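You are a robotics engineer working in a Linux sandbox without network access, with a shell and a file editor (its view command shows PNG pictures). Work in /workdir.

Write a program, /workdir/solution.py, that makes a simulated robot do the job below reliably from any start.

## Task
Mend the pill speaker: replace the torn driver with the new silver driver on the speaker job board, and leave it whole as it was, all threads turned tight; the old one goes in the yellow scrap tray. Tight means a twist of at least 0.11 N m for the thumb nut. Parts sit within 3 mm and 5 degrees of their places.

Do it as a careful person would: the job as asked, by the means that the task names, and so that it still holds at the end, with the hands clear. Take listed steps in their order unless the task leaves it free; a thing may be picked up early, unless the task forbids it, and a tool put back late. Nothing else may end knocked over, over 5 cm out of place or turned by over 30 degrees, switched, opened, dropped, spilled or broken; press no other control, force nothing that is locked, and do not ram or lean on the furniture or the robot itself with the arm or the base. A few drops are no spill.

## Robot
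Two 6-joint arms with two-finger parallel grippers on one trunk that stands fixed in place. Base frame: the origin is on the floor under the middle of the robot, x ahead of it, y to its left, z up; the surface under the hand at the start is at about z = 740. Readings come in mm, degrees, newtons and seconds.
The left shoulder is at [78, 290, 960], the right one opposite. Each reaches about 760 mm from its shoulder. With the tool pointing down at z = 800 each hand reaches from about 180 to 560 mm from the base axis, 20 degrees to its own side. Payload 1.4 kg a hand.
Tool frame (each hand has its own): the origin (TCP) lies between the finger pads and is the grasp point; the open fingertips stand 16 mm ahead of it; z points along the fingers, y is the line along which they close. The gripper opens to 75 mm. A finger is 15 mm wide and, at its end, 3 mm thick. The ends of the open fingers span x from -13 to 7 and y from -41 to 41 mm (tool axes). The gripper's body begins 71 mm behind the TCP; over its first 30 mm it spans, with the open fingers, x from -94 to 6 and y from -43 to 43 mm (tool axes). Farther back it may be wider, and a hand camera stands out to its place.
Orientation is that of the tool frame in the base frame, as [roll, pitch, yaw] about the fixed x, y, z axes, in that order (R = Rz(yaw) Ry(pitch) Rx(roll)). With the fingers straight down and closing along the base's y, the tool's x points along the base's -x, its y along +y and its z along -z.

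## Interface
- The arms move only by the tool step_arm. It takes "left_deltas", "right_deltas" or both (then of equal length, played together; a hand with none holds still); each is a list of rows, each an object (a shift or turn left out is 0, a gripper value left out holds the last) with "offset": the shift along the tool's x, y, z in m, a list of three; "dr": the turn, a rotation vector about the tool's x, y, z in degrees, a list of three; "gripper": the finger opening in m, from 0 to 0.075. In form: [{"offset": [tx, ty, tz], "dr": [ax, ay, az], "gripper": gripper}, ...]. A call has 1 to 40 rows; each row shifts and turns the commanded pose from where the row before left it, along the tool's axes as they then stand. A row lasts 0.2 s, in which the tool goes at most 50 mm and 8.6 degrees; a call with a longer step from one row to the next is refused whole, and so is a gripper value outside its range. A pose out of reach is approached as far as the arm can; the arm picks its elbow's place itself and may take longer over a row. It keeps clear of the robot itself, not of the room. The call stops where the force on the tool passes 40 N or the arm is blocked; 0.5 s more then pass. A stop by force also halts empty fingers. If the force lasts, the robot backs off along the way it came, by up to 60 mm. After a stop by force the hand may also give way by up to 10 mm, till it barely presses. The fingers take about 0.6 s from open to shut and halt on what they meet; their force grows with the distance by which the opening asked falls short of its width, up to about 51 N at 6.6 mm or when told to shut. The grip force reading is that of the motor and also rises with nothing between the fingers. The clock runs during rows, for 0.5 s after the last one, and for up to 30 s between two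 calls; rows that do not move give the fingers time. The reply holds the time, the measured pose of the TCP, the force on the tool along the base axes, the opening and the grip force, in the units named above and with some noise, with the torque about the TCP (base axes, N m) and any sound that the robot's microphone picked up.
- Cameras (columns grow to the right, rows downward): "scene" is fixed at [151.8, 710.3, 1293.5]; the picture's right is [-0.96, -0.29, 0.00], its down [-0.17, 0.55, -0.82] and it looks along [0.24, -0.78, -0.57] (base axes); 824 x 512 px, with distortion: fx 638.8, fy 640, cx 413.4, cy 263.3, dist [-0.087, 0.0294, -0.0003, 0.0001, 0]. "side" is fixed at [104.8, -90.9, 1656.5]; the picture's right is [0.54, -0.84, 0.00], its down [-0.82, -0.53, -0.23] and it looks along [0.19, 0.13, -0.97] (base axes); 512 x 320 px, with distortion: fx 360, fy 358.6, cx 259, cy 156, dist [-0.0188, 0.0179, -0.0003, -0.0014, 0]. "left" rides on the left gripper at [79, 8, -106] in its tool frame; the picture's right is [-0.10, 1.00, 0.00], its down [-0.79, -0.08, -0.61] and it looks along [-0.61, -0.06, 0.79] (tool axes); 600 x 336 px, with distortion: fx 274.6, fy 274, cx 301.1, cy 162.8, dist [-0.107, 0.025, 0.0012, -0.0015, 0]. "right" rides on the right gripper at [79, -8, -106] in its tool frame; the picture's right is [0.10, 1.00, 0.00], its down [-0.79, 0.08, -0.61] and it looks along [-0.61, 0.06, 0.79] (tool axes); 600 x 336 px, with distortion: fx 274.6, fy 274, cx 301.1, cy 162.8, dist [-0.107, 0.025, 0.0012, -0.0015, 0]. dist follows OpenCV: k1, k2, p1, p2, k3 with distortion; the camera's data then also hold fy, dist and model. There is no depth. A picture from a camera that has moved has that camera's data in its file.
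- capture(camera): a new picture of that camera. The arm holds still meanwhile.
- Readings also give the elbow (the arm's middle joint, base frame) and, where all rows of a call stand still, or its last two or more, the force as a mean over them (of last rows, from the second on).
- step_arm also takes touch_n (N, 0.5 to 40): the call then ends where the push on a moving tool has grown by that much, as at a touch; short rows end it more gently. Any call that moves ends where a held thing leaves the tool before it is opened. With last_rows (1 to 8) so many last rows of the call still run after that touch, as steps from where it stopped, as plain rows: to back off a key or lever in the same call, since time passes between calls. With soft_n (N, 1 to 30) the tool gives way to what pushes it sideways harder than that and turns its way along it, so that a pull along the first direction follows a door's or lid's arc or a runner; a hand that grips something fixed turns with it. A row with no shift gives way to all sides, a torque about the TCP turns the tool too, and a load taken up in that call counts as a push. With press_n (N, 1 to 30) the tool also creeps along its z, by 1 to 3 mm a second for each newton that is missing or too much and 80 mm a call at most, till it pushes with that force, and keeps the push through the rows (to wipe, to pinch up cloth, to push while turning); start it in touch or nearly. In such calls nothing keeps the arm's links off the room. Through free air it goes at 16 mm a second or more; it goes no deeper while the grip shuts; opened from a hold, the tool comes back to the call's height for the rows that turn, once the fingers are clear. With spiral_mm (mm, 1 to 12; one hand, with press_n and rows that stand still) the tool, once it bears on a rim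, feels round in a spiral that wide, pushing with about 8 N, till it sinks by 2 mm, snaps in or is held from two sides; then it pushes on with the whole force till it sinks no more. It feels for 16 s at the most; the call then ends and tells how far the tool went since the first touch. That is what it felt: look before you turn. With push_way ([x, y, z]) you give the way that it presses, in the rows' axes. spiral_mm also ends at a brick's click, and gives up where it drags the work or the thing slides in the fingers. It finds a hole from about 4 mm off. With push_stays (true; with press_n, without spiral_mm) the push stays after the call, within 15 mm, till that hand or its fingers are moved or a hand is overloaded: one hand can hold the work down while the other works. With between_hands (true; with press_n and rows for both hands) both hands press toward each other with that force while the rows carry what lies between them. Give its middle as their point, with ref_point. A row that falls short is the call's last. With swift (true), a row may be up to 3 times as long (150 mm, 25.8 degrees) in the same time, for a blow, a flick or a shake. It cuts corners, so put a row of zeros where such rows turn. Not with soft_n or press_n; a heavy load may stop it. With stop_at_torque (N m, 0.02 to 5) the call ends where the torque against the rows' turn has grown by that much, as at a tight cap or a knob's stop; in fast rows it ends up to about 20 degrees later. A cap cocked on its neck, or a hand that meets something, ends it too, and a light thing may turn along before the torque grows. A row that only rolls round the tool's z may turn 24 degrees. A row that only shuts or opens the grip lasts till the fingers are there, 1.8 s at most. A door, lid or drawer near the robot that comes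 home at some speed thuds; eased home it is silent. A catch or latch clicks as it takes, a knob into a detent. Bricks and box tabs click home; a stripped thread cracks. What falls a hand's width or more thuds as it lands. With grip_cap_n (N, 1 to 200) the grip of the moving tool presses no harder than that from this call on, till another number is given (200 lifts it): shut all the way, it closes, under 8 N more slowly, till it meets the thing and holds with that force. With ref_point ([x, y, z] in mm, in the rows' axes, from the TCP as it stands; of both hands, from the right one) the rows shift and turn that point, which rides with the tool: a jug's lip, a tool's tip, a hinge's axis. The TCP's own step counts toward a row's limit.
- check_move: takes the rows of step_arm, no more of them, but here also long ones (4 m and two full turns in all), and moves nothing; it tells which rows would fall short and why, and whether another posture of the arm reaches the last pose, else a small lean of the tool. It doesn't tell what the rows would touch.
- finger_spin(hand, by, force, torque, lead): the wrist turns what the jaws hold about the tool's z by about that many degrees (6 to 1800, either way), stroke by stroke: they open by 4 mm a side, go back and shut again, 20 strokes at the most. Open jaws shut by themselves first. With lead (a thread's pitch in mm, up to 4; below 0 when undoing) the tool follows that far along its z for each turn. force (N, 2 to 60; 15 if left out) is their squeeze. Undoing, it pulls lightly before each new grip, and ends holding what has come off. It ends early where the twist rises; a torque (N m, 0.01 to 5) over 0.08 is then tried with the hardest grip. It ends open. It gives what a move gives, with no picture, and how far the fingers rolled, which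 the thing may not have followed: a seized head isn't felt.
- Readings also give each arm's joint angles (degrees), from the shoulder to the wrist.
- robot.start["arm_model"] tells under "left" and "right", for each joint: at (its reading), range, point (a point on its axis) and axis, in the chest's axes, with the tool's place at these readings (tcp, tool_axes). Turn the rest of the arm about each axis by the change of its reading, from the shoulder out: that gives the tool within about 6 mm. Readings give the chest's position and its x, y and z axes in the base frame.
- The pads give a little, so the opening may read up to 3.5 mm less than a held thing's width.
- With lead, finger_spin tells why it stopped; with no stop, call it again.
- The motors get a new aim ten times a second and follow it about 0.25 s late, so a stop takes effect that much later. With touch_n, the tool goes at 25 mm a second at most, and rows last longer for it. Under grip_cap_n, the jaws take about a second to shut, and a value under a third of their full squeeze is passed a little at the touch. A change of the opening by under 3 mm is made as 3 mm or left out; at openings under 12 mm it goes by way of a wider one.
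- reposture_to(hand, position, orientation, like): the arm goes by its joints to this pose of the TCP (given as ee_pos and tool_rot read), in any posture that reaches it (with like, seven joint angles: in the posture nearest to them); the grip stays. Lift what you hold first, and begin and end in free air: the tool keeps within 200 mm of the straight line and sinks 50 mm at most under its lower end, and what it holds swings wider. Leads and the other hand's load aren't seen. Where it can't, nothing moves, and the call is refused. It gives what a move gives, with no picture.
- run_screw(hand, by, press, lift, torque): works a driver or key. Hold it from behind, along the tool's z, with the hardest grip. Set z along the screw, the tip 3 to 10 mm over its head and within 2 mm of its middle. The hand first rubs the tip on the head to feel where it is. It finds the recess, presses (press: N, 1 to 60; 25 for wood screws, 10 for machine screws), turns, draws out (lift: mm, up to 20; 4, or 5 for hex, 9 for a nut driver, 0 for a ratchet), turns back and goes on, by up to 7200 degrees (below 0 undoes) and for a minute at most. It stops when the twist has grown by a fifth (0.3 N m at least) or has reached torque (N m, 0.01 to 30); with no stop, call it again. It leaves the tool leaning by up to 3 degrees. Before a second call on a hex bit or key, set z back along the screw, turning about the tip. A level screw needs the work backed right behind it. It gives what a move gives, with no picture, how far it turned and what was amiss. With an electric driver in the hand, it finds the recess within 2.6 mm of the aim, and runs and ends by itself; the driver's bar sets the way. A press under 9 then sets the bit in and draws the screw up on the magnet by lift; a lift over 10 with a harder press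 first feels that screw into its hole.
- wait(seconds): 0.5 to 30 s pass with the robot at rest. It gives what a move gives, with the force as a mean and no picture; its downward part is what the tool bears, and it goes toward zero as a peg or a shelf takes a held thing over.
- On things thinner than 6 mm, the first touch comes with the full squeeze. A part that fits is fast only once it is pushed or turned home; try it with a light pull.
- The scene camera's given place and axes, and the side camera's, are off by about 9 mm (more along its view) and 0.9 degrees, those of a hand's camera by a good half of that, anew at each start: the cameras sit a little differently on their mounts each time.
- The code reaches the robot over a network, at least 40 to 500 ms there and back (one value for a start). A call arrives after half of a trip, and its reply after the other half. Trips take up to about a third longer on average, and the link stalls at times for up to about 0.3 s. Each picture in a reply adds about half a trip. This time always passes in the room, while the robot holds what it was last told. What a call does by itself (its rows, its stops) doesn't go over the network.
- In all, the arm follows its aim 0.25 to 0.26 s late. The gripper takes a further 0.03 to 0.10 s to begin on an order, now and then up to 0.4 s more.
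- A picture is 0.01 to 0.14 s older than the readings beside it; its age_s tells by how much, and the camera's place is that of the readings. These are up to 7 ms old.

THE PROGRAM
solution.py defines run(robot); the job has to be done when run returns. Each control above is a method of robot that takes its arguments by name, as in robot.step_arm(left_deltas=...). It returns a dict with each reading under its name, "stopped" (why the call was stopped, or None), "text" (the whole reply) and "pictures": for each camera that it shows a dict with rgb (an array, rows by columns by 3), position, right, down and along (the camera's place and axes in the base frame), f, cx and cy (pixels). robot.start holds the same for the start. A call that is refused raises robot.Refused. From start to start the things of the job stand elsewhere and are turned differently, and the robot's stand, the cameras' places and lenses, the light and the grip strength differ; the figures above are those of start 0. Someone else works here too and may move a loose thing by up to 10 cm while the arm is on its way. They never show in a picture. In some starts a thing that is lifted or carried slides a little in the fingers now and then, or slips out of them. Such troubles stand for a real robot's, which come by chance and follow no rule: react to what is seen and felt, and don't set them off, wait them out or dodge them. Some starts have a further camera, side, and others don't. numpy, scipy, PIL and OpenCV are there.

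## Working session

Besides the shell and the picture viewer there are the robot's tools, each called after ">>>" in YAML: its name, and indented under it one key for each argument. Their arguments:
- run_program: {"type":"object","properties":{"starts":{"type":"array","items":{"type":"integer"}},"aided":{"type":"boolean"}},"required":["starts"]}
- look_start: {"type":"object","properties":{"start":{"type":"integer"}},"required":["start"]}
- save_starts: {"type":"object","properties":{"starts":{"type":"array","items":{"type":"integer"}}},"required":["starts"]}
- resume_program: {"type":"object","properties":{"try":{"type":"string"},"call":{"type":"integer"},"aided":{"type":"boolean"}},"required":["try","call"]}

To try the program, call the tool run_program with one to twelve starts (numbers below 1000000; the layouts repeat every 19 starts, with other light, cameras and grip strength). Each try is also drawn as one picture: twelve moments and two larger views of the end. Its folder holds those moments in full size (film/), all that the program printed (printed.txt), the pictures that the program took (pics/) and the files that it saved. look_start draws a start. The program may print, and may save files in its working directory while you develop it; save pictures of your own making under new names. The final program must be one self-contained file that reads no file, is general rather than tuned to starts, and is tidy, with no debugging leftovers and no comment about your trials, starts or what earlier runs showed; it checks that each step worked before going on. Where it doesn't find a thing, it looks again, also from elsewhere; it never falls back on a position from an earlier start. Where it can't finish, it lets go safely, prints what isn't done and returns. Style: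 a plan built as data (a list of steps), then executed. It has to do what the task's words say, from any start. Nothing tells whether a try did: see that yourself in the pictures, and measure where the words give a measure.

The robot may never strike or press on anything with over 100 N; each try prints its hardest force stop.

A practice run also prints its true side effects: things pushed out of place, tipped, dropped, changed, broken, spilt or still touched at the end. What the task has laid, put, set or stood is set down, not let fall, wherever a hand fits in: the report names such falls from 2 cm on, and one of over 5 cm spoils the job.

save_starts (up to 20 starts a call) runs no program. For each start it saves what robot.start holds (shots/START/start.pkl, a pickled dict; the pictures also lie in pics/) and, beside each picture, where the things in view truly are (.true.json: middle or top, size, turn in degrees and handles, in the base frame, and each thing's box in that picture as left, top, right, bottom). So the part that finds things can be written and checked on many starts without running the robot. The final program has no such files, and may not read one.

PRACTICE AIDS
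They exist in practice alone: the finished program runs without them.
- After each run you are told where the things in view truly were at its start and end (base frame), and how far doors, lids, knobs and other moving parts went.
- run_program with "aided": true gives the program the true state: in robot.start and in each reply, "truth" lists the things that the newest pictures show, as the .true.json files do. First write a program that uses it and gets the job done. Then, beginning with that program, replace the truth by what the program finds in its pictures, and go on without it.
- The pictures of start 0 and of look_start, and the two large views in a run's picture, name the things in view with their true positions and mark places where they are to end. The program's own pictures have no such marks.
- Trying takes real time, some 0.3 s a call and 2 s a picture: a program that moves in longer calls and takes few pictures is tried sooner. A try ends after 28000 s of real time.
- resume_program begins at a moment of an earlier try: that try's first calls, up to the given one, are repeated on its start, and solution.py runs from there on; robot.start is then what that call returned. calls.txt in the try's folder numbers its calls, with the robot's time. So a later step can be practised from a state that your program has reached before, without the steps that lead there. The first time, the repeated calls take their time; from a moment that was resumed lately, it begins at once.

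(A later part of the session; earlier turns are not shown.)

```bash
cd /workdir; ls; ls tools runs; cat tools/base1.py
```

```text
pics
runs
shots
solution.py
start0
tmp
tools
runs:
002_start0
003_start0
004_start0
004_start1
005_start0
006_start0
007_start0
007_start7
007_start9
008_start0
008_start1
008_start11
008_start14
008_start2
008_start5
008_start7
008_start9

tools:
base0.py
base1.py
cal0.py
cal1.py
cal2.py
fing0.py
fing1.py
kin0.py
mont.py
table.py
v0.py
import numpy as np, pickle, os
from scipy.spatial.transform import Rotation as Rot
np.set_printoptions(precision=1, suppress=True, linewidth=200)
J=[0,1,3,4,5,6]
def rpy(a): return Rot.from_euler('xyz', a, degrees=True).as_matrix()
def rz(a): return Rot.from_euler('z', a, degrees=True).as_matrix()
def down(yaw, pitch=0): return rz(yaw) @ Rot.from_euler('y', -pitch, degrees=True).as_matrix() @ np.diag([-1., 1, -1])
class Kin:
    def __init__(s,m,chest,axes):
        A=np.array(axes).T; chest=np.array(chest)
        s.at=np.array(m['at'])[J]; s.pt=np.array(m['point'])[J]@A.T+chest; s.ax=np.array(m['axis'])[J]@A.T
        s.ax/=np.linalg.norm(s.ax,axis=1)[:,None]
        s.tcp=A@np.array(m['tcp'])+chest; s.R0=Rot.from_matrix(A@np.array(m['tool_axes']).T).as_matrix()
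    def fk(s,q):
        R=np.eye(3);t=np.zeros(3);ax=[];pt=[]
        for i in range(6):
            ax.append(R@s.ax[i]);pt.append(R@s.pt[i]+t)
            Ri=Rot.from_rotvec(s.ax[i]*np.radians(q[i]-s.at[i])).as_matrix()
            t=R@(s.pt[i]-Ri@s.pt[i])+t; R=R@Ri
        p=R@s.tcp+t
        Jm=np.array([np.r_[np.cross(a,p-o),a] for a,o in zip(ax,pt)]).T
        return p,R@s.R0,Jm
    def ik(s,p,R,q):
        q=np.array(q,float)
        for _ in range(40):
            pp,RR,Jm=s.fk(q)
            e=np.r_[p-pp,Rot.from_matrix(R@RR.T).as_rotvec()]
            d=np.degrees(np.linalg.solve(Jm,e)); q+=d*min(1,15/(abs(d).max()+1e-9))
            if abs(e).max()<1e-5:break
        return q
BAND=np.array([.38,1.15,.85,.65,.62,.65]); BIAS=np.array([-.1,-.3,0,-.1,0,-.1])
LOG=[]
class Arm:
    def __init__(s, robot, side, cmd=None):
        s.r, s.side = robot, side
        s.last = robot.start
        s.p, s.R = s.pose() if cmd is None else cmd
        s.k = Kin(*MODEL(side))
        s.quiet = False
    def pose(s, rep=None):
        rep = rep or s.last
        return np.array(rep[s.side + '_ee_pos']), rpy(rep[s.side + '_tool_rot'])
    def q(s):
        return s.k.ik(*s.pose(), np.array(s.last[s.side+'_joint angles'])[J])
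    def rows(s, p, R, step=30, turn=7, grip=None):
        rv = Rot.from_matrix(s.R.T @ R).as_rotvec(degrees=True)
        n = max(1, int(np.ceil(max(np.linalg.norm(p - s.p) / step, np.linalg.norm(rv) / turn))))
        rows = []; Rc = s.R.copy(); d = (p - s.p) / n
        for i in range(n):
            row = {'offset': (Rc.T @ d / 1000).tolist(), 'dr': (rv / n).tolist()}
            if grip is not None: row['gripper'] = grip / 1000
            rows.append(row); Rc = Rc @ Rot.from_rotvec(rv / n, degrees=True).as_matrix()
        return rows
    def go(s, p, R=None, step=30, turn=7, grip=None, hold=0, show=True, **kw):
        p = np.array(p, float); R = s.R if R is None else R
        rows = s.rows(p, R, step, turn, grip) + [{'offset': [0, 0, 0]}] * hold
        for i in range(0,len(rows),40):
            rep = s.r.step_arm(**{s.side + '_deltas': rows[i:i+40]}, **kw)
        s.last = rep; s.p, s.R = p, R
        if show or rep['stopped']: s.show('go')
        return rep
    def settle(s, p, R, n=5, tol=0.08):
        p=np.array(p,float)
        q=s.q(); qt=s.k.ik(p,R,q); prev=np.zeros(6)
        for it in range(n):
            q=s.q(); qc=s.k.ik(s.p,s.R,q); e=qt-q
            mp,mR=s.pose()
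            if np.linalg.norm(mp-p)<0.7 and abs(e).max()<0.3: break
            sg=np.where(abs(e)>tol,np.sign(e),0)
            new=np.where(sg==0, qc, np.where(sg==prev, qc+e, qt+BIAS+sg*BAND*0.85))
            prev=np.where(sg==0,prev,sg)
            pp,RR,_=s.k.fk(new)
            s.go(pp,RR,step=10,turn=3,hold=1,show=False)
        mp,mR=s.pose()
        print('settle',s.side,it,'err',mp-p,Rot.from_matrix(mR @ R.T).as_rotvec(degrees=True))
    def show(s, tag):
        rep = s.last; mp, mR = s.pose()
        print(tag, s.side[0], rep['time'], 'at', mp, 'err', mp - s.p, Rot.from_matrix(mR @ s.R.T).as_rotvec(degrees=True), 'F', rep[s.side + '_contact_force'], 'w', rep[s.side + '_width'], rep[s.side + '_finger_force'], rep['stopped'] or '', rep.get('sound',''))
    def grip(s, w, **kw):
        s.last = s.r.step_arm(**{s.side + '_deltas': [{'gripper': w / 1000}]}, **kw); s.show('grip')
    def snap(s, cam=None):
        rep = s.r.capture(camera=cam or s.side)
        LOG.append(({k:v for k,v in s.last.items() if k!='pictures'}, rep))
        return rep
def thing(rep, name):
    for t in rep['truth']:
        if t['name'] == name: return t
def tr(rep, only=None):
    for t in rep.get('truth',[]):
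        if t['name'] not in ('solder reel','wooden caddy','flux tin','speaker leaflet','speaker job board','yellow scrap tray','scrap tray','parts rest','blue cloth') and (only is None or any(o in t['name'] for o in only)):
            print('   ', *[v for k,v in t.items() if only is None or k in('name','centre','yaw','tilt')])
```

```bash
cd /workdir; cat tools/v0.py; cat tools/cal0.py; cat tools/fing1.py; cat tools/cal2.py
```

```text
import pickle,cv2,numpy as np
from scipy.spatial.transform import Rotation as Rot
from scipy import ndimage as ndi
np.set_printoptions(precision=2, suppress=True, linewidth=200)
class Cam:
    def __init__(s,pic):
        s.K=np.array([[pic['f'],0,pic['cx']],[0,pic['fy'],pic['cy']],[0,0,1.]]); s.d=np.array(pic['dist'],float)
        s.R=Rot.from_matrix(np.array([pic['right'],pic['down'],pic['along']]).T).as_matrix(); s.p=np.array(pic['position'],float); s.rgb=pic['rgb']
    def proj(s,X):
        c=(np.asarray(X,float)-s.p)@s.R; x=c[...,0]/c[...,2]; y=c[...,1]/c[...,2]; r=x*x+y*y; k1,k2,p1,p2,k3=s.d
        g=1+k1*r+k2*r*r
        return np.stack([s.K[0,0]*(x*g+2*p1*x*y+p2*(r+2*x*x))+s.K[0,2], s.K[1,1]*(y*g+p1*(r+2*y*y)+2*p2*x*y)+s.K[1,2]],-1)
    def rays(s,uv):
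        n=cv2.undistortPointsIter(np.asarray(uv,float).reshape(-1,1,2),s.K,s.d,None,None,(3,30,1e-8))[:,0]
        return np.c_[n,np.ones(len(n))]@s.R.T
    def onz(s,uv,z):
        r=s.rays(uv); return s.p+r*((z-s.p[2])/r[:,2])[:,None]
    def ortho(s,c,yaw,w,h,res):
        xs=np.arange(-w,w+1e-6,res); ys=np.arange(h,-h-1e-6,-res)
        X=np.stack(np.broadcast_arrays(xs[None],ys[:,None],0),-1)@Rot.from_euler('z',yaw,degrees=True).as_matrix().T+c
        uv=s.proj(X).astype(np.float32)
        return cv2.remap(s.rgb,uv[...,0],uv[...,1],cv2.INTER_CUBIC)
def holes(rgb):
    g=np.log(rgb.astype(np.float32).mean(2)+8)
    d=cv2.GaussianBlur(g,(0,0),2.6)-cv2.GaussianBlur(g,(0,0),1.1)
    m=(d==ndi.maximum_filter(d,5))&(d>0.07)
    m[:3]=m[-3:]=0;m[:,:3]=m[:,-3:]=0
    y,x=np.nonzero(m)
    dxx=d[y,x+1]-2*d[y,x]+d[y,x-1];dyy=d[y+1,x]-2*d[y,x]+d[y-1,x];dxy=(d[y+1,x+1]+d[y-1,x-1]-d[y+1,x-1]-d[y-1,x+1])/4
    gx=(d[y,x+1]-d[y,x-1])/2;gy=(d[y+1,x]-d[y-1,x])/2
    det=dxx*dyy-dxy**2
    ok=det>0.15*(dxx+dyy)**2
    det=np.where(ok,det,1)
    return np.c_[x-(dyy*gx-dxy*gy)/det,y-(dxx*gy-dxy*gx)/det][ok]
import sys; sys.path.insert(0,'tools')
from v0 import *
from kin0 import Kin,J
from scipy.spatial import cKDTree
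from scipy.optimize import least_squares
def lattice(c,ctr,yaw):
    uv=holes(c.rgb); Rz=Rot.from_euler('z',yaw,degrees=True).as_matrix()
    P=((c.onz(uv,809)-ctr)@Rz)[:,:2]; k=(abs(P[:,0])<120)&(abs(P[:,1])<50); uv,P=uv[k],P[k]
    if len(P)<40: return None
    t=cKDTree(P); d,i=t.query(P,5); good=(abs(d[:,1:]-6.1)<1.2).all(1)
    if good.sum()<10: return None
    v=(P[i[good,1:]]-P[good][:,None]).reshape(-1,2); a=np.angle(np.exp(4j*np.arctan2(v[:,1],v[:,0])).sum())/4
    g=np.nonzero(good)[0]; s=g[np.argmin(np.linalg.norm(P[g]-np.median(P[g],0),axis=1))]
    G=(P-P[s])@np.array([[np.cos(a),-np.sin(a)],[np.sin(a),np.cos(a)]])/np.median(d[good,1:])
    for r in (1.6,2.6,4.5,8,14,30):
        I=np.round(G); k=(np.linalg.norm(G-I,axis=1)<0.25)&(np.linalg.norm(I,axis=1)<r)
        if r<3: A=np.linalg.lstsq(np.c_[P[k],np.ones(k.sum())],I[k],rcond=None)[0]; G=np.c_[P,np.ones(len(P))]@A
        else: H=cv2.findHomography(P[k],I[k])[0]; G=cv2.perspectiveTransform(P[None],H)[0]
    I=np.round(G); k=np.linalg.norm(G-I,axis=1)<0.12; I,uv=I[k].astype(int),uv[k]
    best=[]
    for dx in range(-14,15):
        for dy in range(-2,3):
            A=abs(I+[dx,dy]); ok=(A[:,0]<=13)&(A[:,1]<=2)&(A.sum(1)<15)
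            best.append((ok.sum()+0.2*((A[:,0]==13)&ok).sum(),dx,dy,ok))
    best.sort(key=lambda b:-b[0]); _,dx,dy,ok=best[0]
    if best[0][0]-best[1][0]<0.3 or ok.sum()<70: return None
    return (I+[dx,dy])[ok],uv[ok]
def load(run):
    st,out=pickle.load(open(f'runs/{run}/log.pkl','rb'))
    g=[t for t in st['truth'] if t['name']=='pill speaker grille'][0]
    ctr=np.array(g['centre'][:2]+[809.]); yaw=g['yaw']+180; res=[]
    for side,p,R,last,rep in out:
        c=Cam(rep['pictures'][side]); l=lattice(c,ctr,yaw)
        if l is not None: res.append((side,p,R,last,c,l))
    return st,ctr,yaw,res
if __name__=='__main__':
  for run in ('007_start0','007_start7','007_start9'):
    st,ctr,yaw,res=load(run); Rz=Rot.from_euler('z',yaw,degrees=True).as_matrix()
    print(run,len(res))
    for py in (6,6.2,6.25,6.3,6.4,6.5):
        e=[]
        for side,p,R,last,c,(I,uv) in res:
            X=np.c_[I*[6,py],np.zeros(len(I))]
            ok,rv,tv=cv2.solvePnP(X,uv,c.K,c.d); e.append(np.sqrt(((cv2.projectPoints(X,rv,tv,c.K,c.d)[0][:,0]-uv)**2).mean()))
        print(py,np.round(np.mean(e),4),end='; ')
    print()
import sys; sys.path.insert(0,'tools')
from fing0 import *
from scipy.optimize import least_squares
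from scipy.sparse import lil_matrix
import copy
D=data()
# nodes: x, t, z   (from the base's outer side over the tip to the inner back edge)
N0=np.array([[6.5,21,-48],[6.5,6.5,-14],[6,2.5,13],[6,0,13],[-7,0,16],[-18,0,0],[-34,0.5,-17],[-48,1,-33]],float)
free=np.array([[1,1,1],[1,1,1],[1,1,1],[1,0,1],[1,1,1],[1,1,0],[1,1,0],[1,1,0]],bool)
free[0,2]=False
FR=[np.linspace(.05,.9,10),np.linspace(.1,.88,8),np.array([.5]),np.linspace(.25,.8,4),np.linspace(.2,.9,4),np.linspace(.1,.9,4),np.linspace(.1,.9,4)]
def pts(N,w):
    A=np.vstack([N[i]+f[:,None]*(N[i+1]-N[i]) for i,f in enumerate(FR)]); T=np.vstack([np.tile(N[i+1]-N[i],(len(f),1)) for i,f in enumerate(FR)])
    if w<10: A,T=A[:18],T[:18]
    T=T/np.linalg.norm(T,axis=1)[:,None]
    A=A+[0,w/2,0]; m=np.array([1,-1,1])
    return np.vstack([A,A*m]),np.vstack([T,-T*m])
def cam(c0,x):
    c=copy.copy(c0); c.p=c0.p+x[:3]; c.R=Rot.from_rotvec(x[3:6],degrees=True).as_matrix()@c0.R; return c
def hits(g,uv,n,reach):
    s=np.arange(-reach-2,reach+2.01,.5); P=uv[:,None]+n[:,None]*s[None,:,None]
    pr=ndi.map_coordinates(g,[P[...,1],P[...,0]],order=1,mode='nearest')
    d=ndi.gaussian_filter1d(pr,1.4,axis=1,order=1)[:,3:-3]; s=s[3:-3]
    i=d[:,1:-1].argmax(1)+1; r=np.arange(len(i)); a,b,c=d[r,i-1],d[r,i],d[r,i+1]
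    return s[i]+.25*(a-c)/np.minimum(a-2*b+c,-1e-6),b,(b>=a)&(b>=c)
X=np.zeros((len(D),7)); N=N0.copy()
for it,reach in enumerate((30,20,10,6,4,3,2,2)):
    C=[]
    for k,(s,side,c0,ims) in enumerate(D):
        c=cam(c0,X[k])
        for w,im in ims[:2]:
            A,T=pts(N,w); uv=c.proj(A); t=c.proj(A+T*.1)-uv; t/=np.linalg.norm(t,axis=1)[:,None]; n=np.c_[-t[:,1],t[:,0]]
            o,b,ok=hits(im.astype(np.float32).mean(2),uv,n,reach); ok&=b>8
            C.append((k,w,uv+n*o[:,None],n,ok))
    fm=free if it>=2 else free&False
    def un(v):
        M=N.copy(); M[fm]=v[:fm.sum()]; return M,v[fm.sum():].reshape(-1,7)
    def f(v):
        M,Y=un(v); r=[]
        for k,w,h,n,ok in C:
            r.append((((cam(D[k][2],Y[k]).proj(pts(M,w)[0])-h)*n).sum(1)+Y[k,6])*ok)
        return np.concatenate(r+[((Y+Y.mean(0)*[1,1,1,1,1,1,0]*8)*[.03,.03,.03,.2,.2,.2,1.]).ravel(),(M-N0)[fm]*.3])
    v=np.r_[N[fm],X.ravel()]
    for _ in range(3):
        r=f(v); Jm=np.array([(f(v+e*1e-3)-r)/1e-3 for e in np.eye(len(v))]).T
        wt=1/np.sqrt(1+(r/max(.3,reach/10))**2); wt[-(X.size+fm.sum()):]=1
        v=v-np.linalg.lstsq(Jm*wt[:,None],r*wt,rcond=None)[0]
    N,X=un(v); r=f(v)[:-(X.size+fm.sum())]; print(it,'rms',np.sqrt((r**2).mean()),np.median(abs(r)),np.mean([c[4].mean() for c in C]))
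print(N); 
for d,x in zip(D,X): print(d[0],d[1],x)
print(X.mean(0),X.std(0))
R=np.array([(((cam(D[k][2],X[k]).proj(pts(N,w)[0])-h)*n).sum(1)+X[k,6])*ok for k,w,h,n,ok in C if w>70]); print(R.mean(0))
R=np.array([(((cam(D[k][2],X[k]).proj(pts(N,w)[0])-h)*n).sum(1)+X[k,6])*ok for k,w,h,n,ok in C if 30<w<40]); print(R.mean(0))
pickle.dump((N,X),open('tmp/fing.pkl','wb'))
import sys; sys.path.insert(0,'tools')
from cal0 import *
from fing0 import data
def rpy(a): return Rot.from_euler('xyz',a,degrees=True).as_matrix()
def grav(K,q):
    p,R,Jm=K.fk(q); w=p+R@[-44,0,-110]; return -(Jm[2]+np.cross(Jm[3:].T,w-p)[:,2])/1000*9.81
N,X=pickle.load(open('tmp/fing.pkl','rb')); FD=data()
for run in ('007_start0','007_start7','007_start9'):
    st,ctr,yaw,res=load(run); Rz=Rot.from_euler('z',yaw,degrees=True).as_matrix()
    for side in ('left','right'):
        k=[i for i,d in enumerate(FD) if d[0]==int(run[9:]) and d[1]==side][0]
        pm=FD[k][2].p+X[k,:3]+[-.25,0,.66]; Rm=Rot.from_rotvec(X[k,3:6],degrees=True).as_matrix()@FD[k][2].R
        K=Kin(st['arm_model'][side],np.array(st['chest position']),st['chest axes']); D=[]
        for sd,p,R,last,c,(I,uv) in res:
            if sd!=side: continue
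            mp=np.array(last[side+'_ee_pos']);mR=rpy(last[side+'_tool_rot'])
            q=K.ik(mp,mR,np.array(last[side+'_joint angles'])[J]); qc=K.ik(p,R,q)
            XX=np.c_[I*[6,6.42],np.zeros(len(I))]*0.965
            ok,rv,tv=cv2.solvePnP(XX,uv,c.K,c.d); Rc=cv2.Rodrigues(rv)[0].T; pc=-Rc@tv[:,0]
            D.append((q,qc-q,Rc,pc,grav(K,q),None,c))
        print(run,side,len(D))
        def f(x,mode,raw=False):
            r=[]
            for q,lag,Rc,pc,g,_,c in D:
                qq=q+x[:6]+x[6:12]*g*(mode>1)+x[12:18]*np.clip(lag/0.3,-1,1)*(mode>0)
                p,R,_=K.fk(qq); m=mode>2; Rk=R@Rm@Rot.from_rotvec(x[18:21]*m,degrees=True).as_matrix(); pk=p+R@(pm+x[21:24]*m)
                Rg=Rz@Rot.from_euler('z',x[26],degrees=True).as_matrix(); s=1+x[27]/100
                v=Rk@(-Rc.T@pc*s)+pk-(ctr+[x[24],x[25],0])
                r.append(np.r_[v,Rot.from_matrix(Rk@Rc.T@Rg.T).as_rotvec(degrees=True)*2])
            r=np.array(r)
            if raw: return r*[1,1,1,.5,.5,.5]
            return np.r_[r.ravel(),x[:6]*.1,x[6:18]*0.3,x[18:24]*0.02,x[24:27]*1]
        for mode in range(4 if side=='left' else 3):
            x=least_squares(f,np.zeros(28),args=(mode,)).x
            print(' mode',mode,'rms',np.sqrt((f(x,mode,True)**2).mean(0)),'scale',np.round(x[27],2), 'g',x[24:27])
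            if mode>=1: print('   off',x[:6],'comp',x[6:12],'bl',x[12:18],('mount',x[18:24]) if mode==3 else '')
```

```bash
cd /workdir; ls runs/006_start0 runs/006_start0/pics | head -60; cat runs/006_start0/calls.txt | tail -60; cat tools/fing0.py; cat solution.py | tail -40
```

```text
runs/006_start0:
calls.txt
film
film.png
log.pkl
pics
printed.txt
solution.py

runs/006_start0/pics:
071_scene.json
071_scene.png
073_scene.json
073_scene.png
079_scene.json
079_scene.png
081_left.json
081_left.png
084_left.json
084_left.png
086_left.json
086_left.png
088_left.json
088_left.png
091_left.json
091_left.png
093_left.json
093_left.png
095_left.json
095_left.png
098_left.json
098_left.png
100_scene.json
100_scene.png
101_side.json
101_side.png
24 34.1 s step_arm
25 35.2 s step_arm
26 36.9 s step_arm
27 38.7 s step_arm
28 38.9 s capture
29 40.8 s step_arm
30 42.0 s step_arm
31 43.6 s step_arm
32 45.3 s step_arm
33 47.0 s step_arm
34 48.2 s step_arm
35 48.4 s capture
36 48.7 s capture
37 50.5 s step_arm
38 52.2 s step_arm
39 52.4 s capture
40 54.3 s step_arm
41 54.5 s capture
42 56.4 s step_arm
43 56.6 s capture
44 58.5 s step_arm
45 58.7 s capture
46 60.6 s step_arm
47 61.0 s capture
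48 63.3 s step_arm
49 63.5 s capture
50 65.4 s step_arm
51 67.9 s step_arm
52 69.7 s step_arm
53 70.8 s step_arm
54 73.0 s step_arm
55 76.2 s step_arm
56 80.2 s step_arm
57 80.4 s capture
58 82.9 s step_arm
59 83.2 s capture
60 86.2 s step_arm
61 89.2 s step_arm
62 90.3 s step_arm
63 92.1 s step_arm
64 92.3 s capture
65 95.6 s step_arm
66 95.8 s capture
67 97.5 s step_arm
68 97.8 s capture
69 99.6 s step_arm
70 99.8 s capture
71 102.1 s step_arm
72 102.3 s capture
73 106.1 s step_arm
74 106.3 s capture
75 108.0 s step_arm
76 108.3 s capture
77 110.1 s step_arm
78 110.3 s capture
79 112.6 s step_arm
80 112.8 s capture
81 115.7 s step_arm
82 115.9 s capture
83 116.2 s capture
import sys; sys.path.insert(0,'tools')
from v0 import *
def rpy(a): return Rot.from_euler('xyz',a,degrees=True).as_matrix()
def data():
    D=[]
    for s in (0,7,9,1,2,5,11,14):
        st,out=pickle.load(open(f'runs/008_start{s}/log.pkl','rb'))
        for side in ('left','right'):
            o=[x for x in out if x[0]==side]; ims=[]
            for k in range(3):
                a,b=o[2*k],o[2*k+1]
                ims.append((b[2][side+'_width'],np.maximum(a[3]['pictures'][side]['rgb'],b[3]['pictures'][side]['rgb'])))
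            c=Cam(b[3]['pictures'][side]); mp=np.array(b[2][side+'_ee_pos']); mR=rpy(b[2][side+'_tool_rot'])
            c.p=mR.T@(c.p-mp); c.R=mR.T@c.R
            D.append((s,side,c,ims))
    return D
if __name__=='__main__':
    D=data(); rows=[]
    for s,side,c,ims in D:
        print(s,side,c.p,Rot.from_matrix(c.R).as_rotvec(degrees=True),[w for w,_ in ims],c.K[0,0])
    for s,side,c,ims in D[:8]:
        im=ims[0][1].copy()
        for y in (-37.5,37.5):
            for X in ([7,y,16],[-7,y,16],[0,y,0],[7,y,-50]):
                cv2.circle(im,tuple(int(v) for v in c.proj(X)),2,(255,0,0),-1)
        rows.append(im[90:,60:560,::-1])
    cv2.imwrite('tmp/a.png',np.vstack([np.hstack(rows[i:i+2]) for i in (0,2,4,6)]))
        q=s.q(); qt=s.k.ik(p,R,q); prev=np.zeros(6)
        for it in range(n):
            q=s.q(); qc=s.k.ik(s.p,s.R,q); e=qt-q
            mp,mR=s.pose()
            if np.linalg.norm(mp-p)<0.7 and abs(e).max()<0.3: break
            sg=np.where(abs(e)>tol,np.sign(e),0)
            new=np.where(sg==0, qc, np.where(sg==prev, qc+e, qt+BIAS+sg*BAND*0.85))
            prev=np.where(sg==0,prev,sg)
            pp,RR,_=s.k.fk(new)
            s.go(pp,RR,step=10,turn=3,hold=1,show=False)
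        mp,mR=s.pose()
        print('settle',s.side,it,'err',mp-p,Rot.from_matrix(mR @ R.T).as_rotvec(degrees=True))
    def show(s, tag):
        rep = s.last; mp, mR = s.pose()
        print(tag, s.side[0], rep['time'], 'at', mp, 'err', mp - s.p, Rot.from_matrix(mR @ s.R.T).as_rotvec(degrees=True), 'F', rep[s.side + '_contact_force'], 'w', rep[s.side + '_width'], rep[s.side + '_finger_force'], rep['stopped'] or '', rep.get('sound',''))
    def grip(s, w, **kw):
        s.last = s.r.step_arm(**{s.side + '_deltas': [{'gripper': w / 1000}]}, **kw); s.show('grip')
    def snap(s, cam=None):
        rep = s.r.capture(camera=cam or s.side)
        LOG.append(({k:v for k,v in s.last.items() if k!='pictures'}, rep))
        return rep
def thing(rep, name):
    for t in rep['truth']:
        if t['name'] == name: return t
def tr(rep, only=None):
    for t in rep.get('truth',[]):
        if t['name'] not in ('solder reel','wooden caddy','flux tin','speaker leaflet','speaker job board','yellow scrap tray','scrap tray','parts rest','blue cloth') and (only is None or any(o in t['name'] for o in only)):
            print('   ', *[v for k,v in t.items() if only is None or k in('name','centre','yaw','tilt')])
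def run(robot):
    global MODEL
    MODEL=lambda side:(robot.start['arm_model'][side],robot.start['chest position'],robot.start['chest axes'])
    L = Arm(robot, 'left'); Rr = Arm(robot, 'right')
    out=[]
    for A,sg in ((Rr,-1),(L,1)):
        A.go([300,sg*220,1000],down(0),show=False)
    for A,sg in ((Rr,-1),(L,1)):
        for w in (75,35,0):
            for k in range(2):
                A.go([360,sg*(220+40*k),1080+20*k],down(sg*(5+10*k),62+6*k),grip=w,hold=3,show=False); rep=A.snap(); out.append((A.side,w,A.last,rep))
    pickle.dump((robot.start,out), open('log.pkl', 'wb'))
```

View /workdir/start0/pics/000_scene.png

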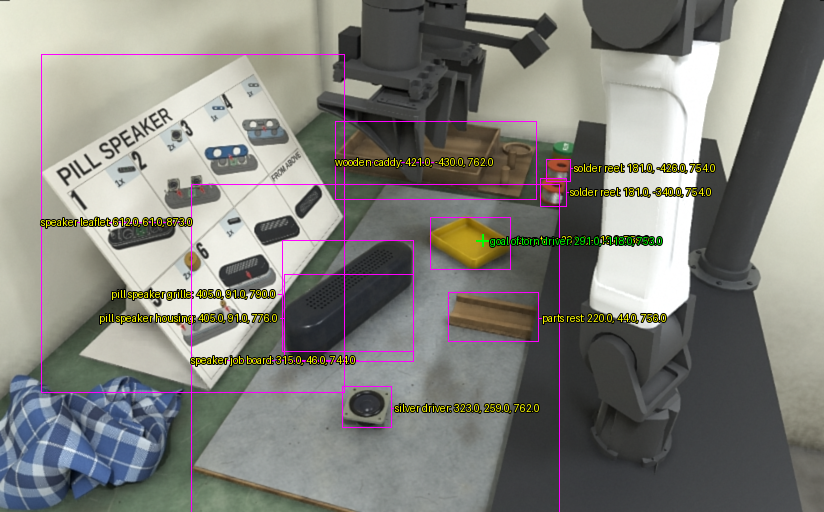

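```bash
cd /workdir; cat tools/mont.py; python tools/mont.py tmp/a.png 2 1.4 runs/006_start0/pics/08[1468]_left.png runs/006_start0/pics/09[13]_left.png; cat runs/006_start0/printed.txt | tail -40
```

```text
import sys,cv2,numpy as np,glob,os
# usage: mont.py out cols scale files...
out,cols,scale=sys.argv[1],int(sys.argv[2]),float(sys.argv[3])
ims=[]
for f in sys.argv[4:]:
    im=cv2.imread(f)
    if ims and im.shape!=sh: im=cv2.resize(im,(sh[1],sh[0]),interpolation=cv2.INTER_AREA)
    sh=im.shape
    im=cv2.resize(im,None,fx=scale,fy=scale,interpolation=cv2.INTER_CUBIC if scale>1 else cv2.INTER_AREA)
    cv2.putText(im,os.path.basename(f)[:-4],(3,14),0,0.5,(0,255,255),1)
    ims.append(im)
while len(ims)%cols: ims.append(ims[0]*0)
cv2.imwrite(out,np.vstack([np.hstack(ims[i:i+cols]) for i in range(0,len(ims),cols)]))
go r 69.7 at [401.2  75.2 775.8] err [ 6.5 15.4  6.5] [ 3.2 -2.3  1.3] F [2.4, 3.1, -0.3] w 58.0 50.2  
grip r 70.8 at [397.9  73.  775.6] err [ 3.2 13.2  6.3] [ 2.6 -1.4  1.2] F [1.3, 2.4, 0.8] w 74.8 0.0  
go r 73.0 at [387.7  38.6 824.4] err [ 2.8  7.2 -4.9] [ 0.5 -0.2 -0.3] F [3.0, 4.0, -1.6] w 74.8 0.1  
go r 76.2 at [ 250.4 -247.   943.5] err [ 0.4  3.  -6.5] [0.8 0.2 0.8] F [-0.6, -0.3, -2.7] w 74.8 0.1  
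go l 80.2 at [410.7 118.1 910.8] err [ -1.9  -1.8 -16. ] [2.4 2.3 4.2] F [-0.2, 0.8, -2.5] w 57.1 48.6  
    pill speaker housing [409.0, 120.0, 776.0] -105.0 0
    pill speaker grille [406.0, 95.0, 905.0] -104.0 13
go l 82.9 at [286.1 310.  908.8] err [-13.9 -20.    8.8] [0.3 1.3 4.9] F [3.3, 0.2, 0.3] w 57.1 49.2  
go l 86.2 at [241.7 322.1 826.6] err [-8.3 -7.9 16.6] [ 3.3 -0.5  5.3] F [-0.8, 3.8, 8.1] w 57.1 49.2  
go l 89.2 at [244.9 319.  775.2] err [ -5.1 -11.   20.2] [ 1.8 -0.8  5.2] F [-2.3, 0.1, 23.5] w 57.1 48.8  
grip l 90.3 at [236.  317.3 766.1] err [-14.  -12.7  11.1] [1.6 0.8 4.9] F [-0.1, 1.3, 5.5] w 75.0 0.1  
go l 92.1 at [239.2 314.1 888.6] err [-10.8 -15.9   3.6] [ 1.7 -0.4  4.2] F [-0.5, 0.8, -2.6] w 75.0 0.1  
    pill speaker housing [409.0, 120.0, 776.0] [230.0, 58.0, 55.0] -105.0 0 [749.0, 804.0]
    silver driver [323.0, 259.0, 762.0] [46.0, 46.0, 25.0] -83.0 0 [749.0, 774.0]
    silver driver [396.0, 74.0, 775.0] [46.0, 46.0, 25.0] -105.0 0 [762.0, 787.0]
    driver gasket [409.0, 120.0, 787.0] [212.0, 50.0, 5.0] -105.0 0 [785.0, 790.0]
    clamp plate [409.0, 120.0, 796.0] [212.0, 50.0, 13.0] -105.0 0 [790.0, 803.0]
    thumb nut [433.0, 210.0, 799.0] [21.0, 21.0, 10.0] -105.0 0 [794.0, 804.0]
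    thumb nut [385.0, 30.0, 799.0] [21.0, 21.0, 10.0] -105.0 0 [794.0, 804.0]
    pill speaker grille [248.0, 299.0, 768.0] [230.0, 58.0, 38.0] -86.0 0 [749.0, 787.0]
    torn driver [421.0, 167.0, 775.0] [46.0, 46.0, 25.0] -105.0 0 [762.0, 787.0]
    pill speaker housing [409.0, 120.0, 776.0] [230.0, 58.0, 55.0] -105.0 0 [749.0, 804.0]
    silver driver [323.0, 259.0, 762.0] [46.0, 46.0, 25.0] -83.0 0 [749.0, 774.0]
    silver driver [396.0, 74.0, 775.0] [46.0, 46.0, 25.0] -105.0 0 [762.0, 787.0]
    driver gasket [409.0, 120.0, 787.0] [212.0, 50.0, 5.0] -105.0 0 [785.0, 790.0]
    clamp plate [409.0, 120.0, 796.0] [212.0, 50.0, 13.0] -105.0 0 [790.0, 803.0]
    thumb nut [433.0, 210.0, 799.0] [21.0, 21.0, 10.0] -105.0 0 [794.0, 804.0]
    thumb nut [385.0, 30.0, 799.0] [21.0, 21.0, 10.0] -105.0 0 [794.0, 804.0]
    pill speaker grille [248.0, 299.0, 768.0] [230.0, 58.0, 38.0] -86.0 0 [749.0, 787.0]
    torn driver [421.0, 167.0, 775.0] [46.0, 46.0, 25.0] -105.0 0 [762.0, 787.0]
go l 115.7 at [296.5 231.3 954.9] err [ -3.5 -18.7   4.9] [1.1 0.1 5. ] F [2.4, -1.2, 0.9] w 75.0 0.1  
    pill speaker housing [409.0, 120.0, 776.0] [230.0, 58.0, 55.0] -105.0 0 [749.0, 804.0]
    silver driver [323.0, 259.0, 762.0] [46.0, 46.0, 25.0] -83.0 0 [749.0, 774.0]
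    silver driver [396.0, 74.0, 775.0] [46.0, 46.0, 25.0] -105.0 0 [762.0, 787.0]
    driver gasket [409.0, 120.0, 787.0] [212.0, 50.0, 5.0] -105.0 0 [785.0, 790.0]
    clamp plate [409.0, 120.0, 796.0] [212.0, 50.0, 13.0] -105.0 0 [790.0, 803.0]
    thumb nut [433.0, 210.0, 799.0] [21.0, 21.0, 10.0] -105.0 0 [794.0, 804.0]
    thumb nut [385.0, 30.0, 799.0] [21.0, 21.0, 10.0] -105.0 0 [794.0, 804.0]
    pill speaker grille [248.0, 299.0, 768.0] [230.0, 58.0, 38.0] -86.0 0 [749.0, 787.0]
    torn driver [421.0, 167.0, 775.0] [46.0, 46.0, 25.0] -105.0 0 [762.0, 787.0]
```

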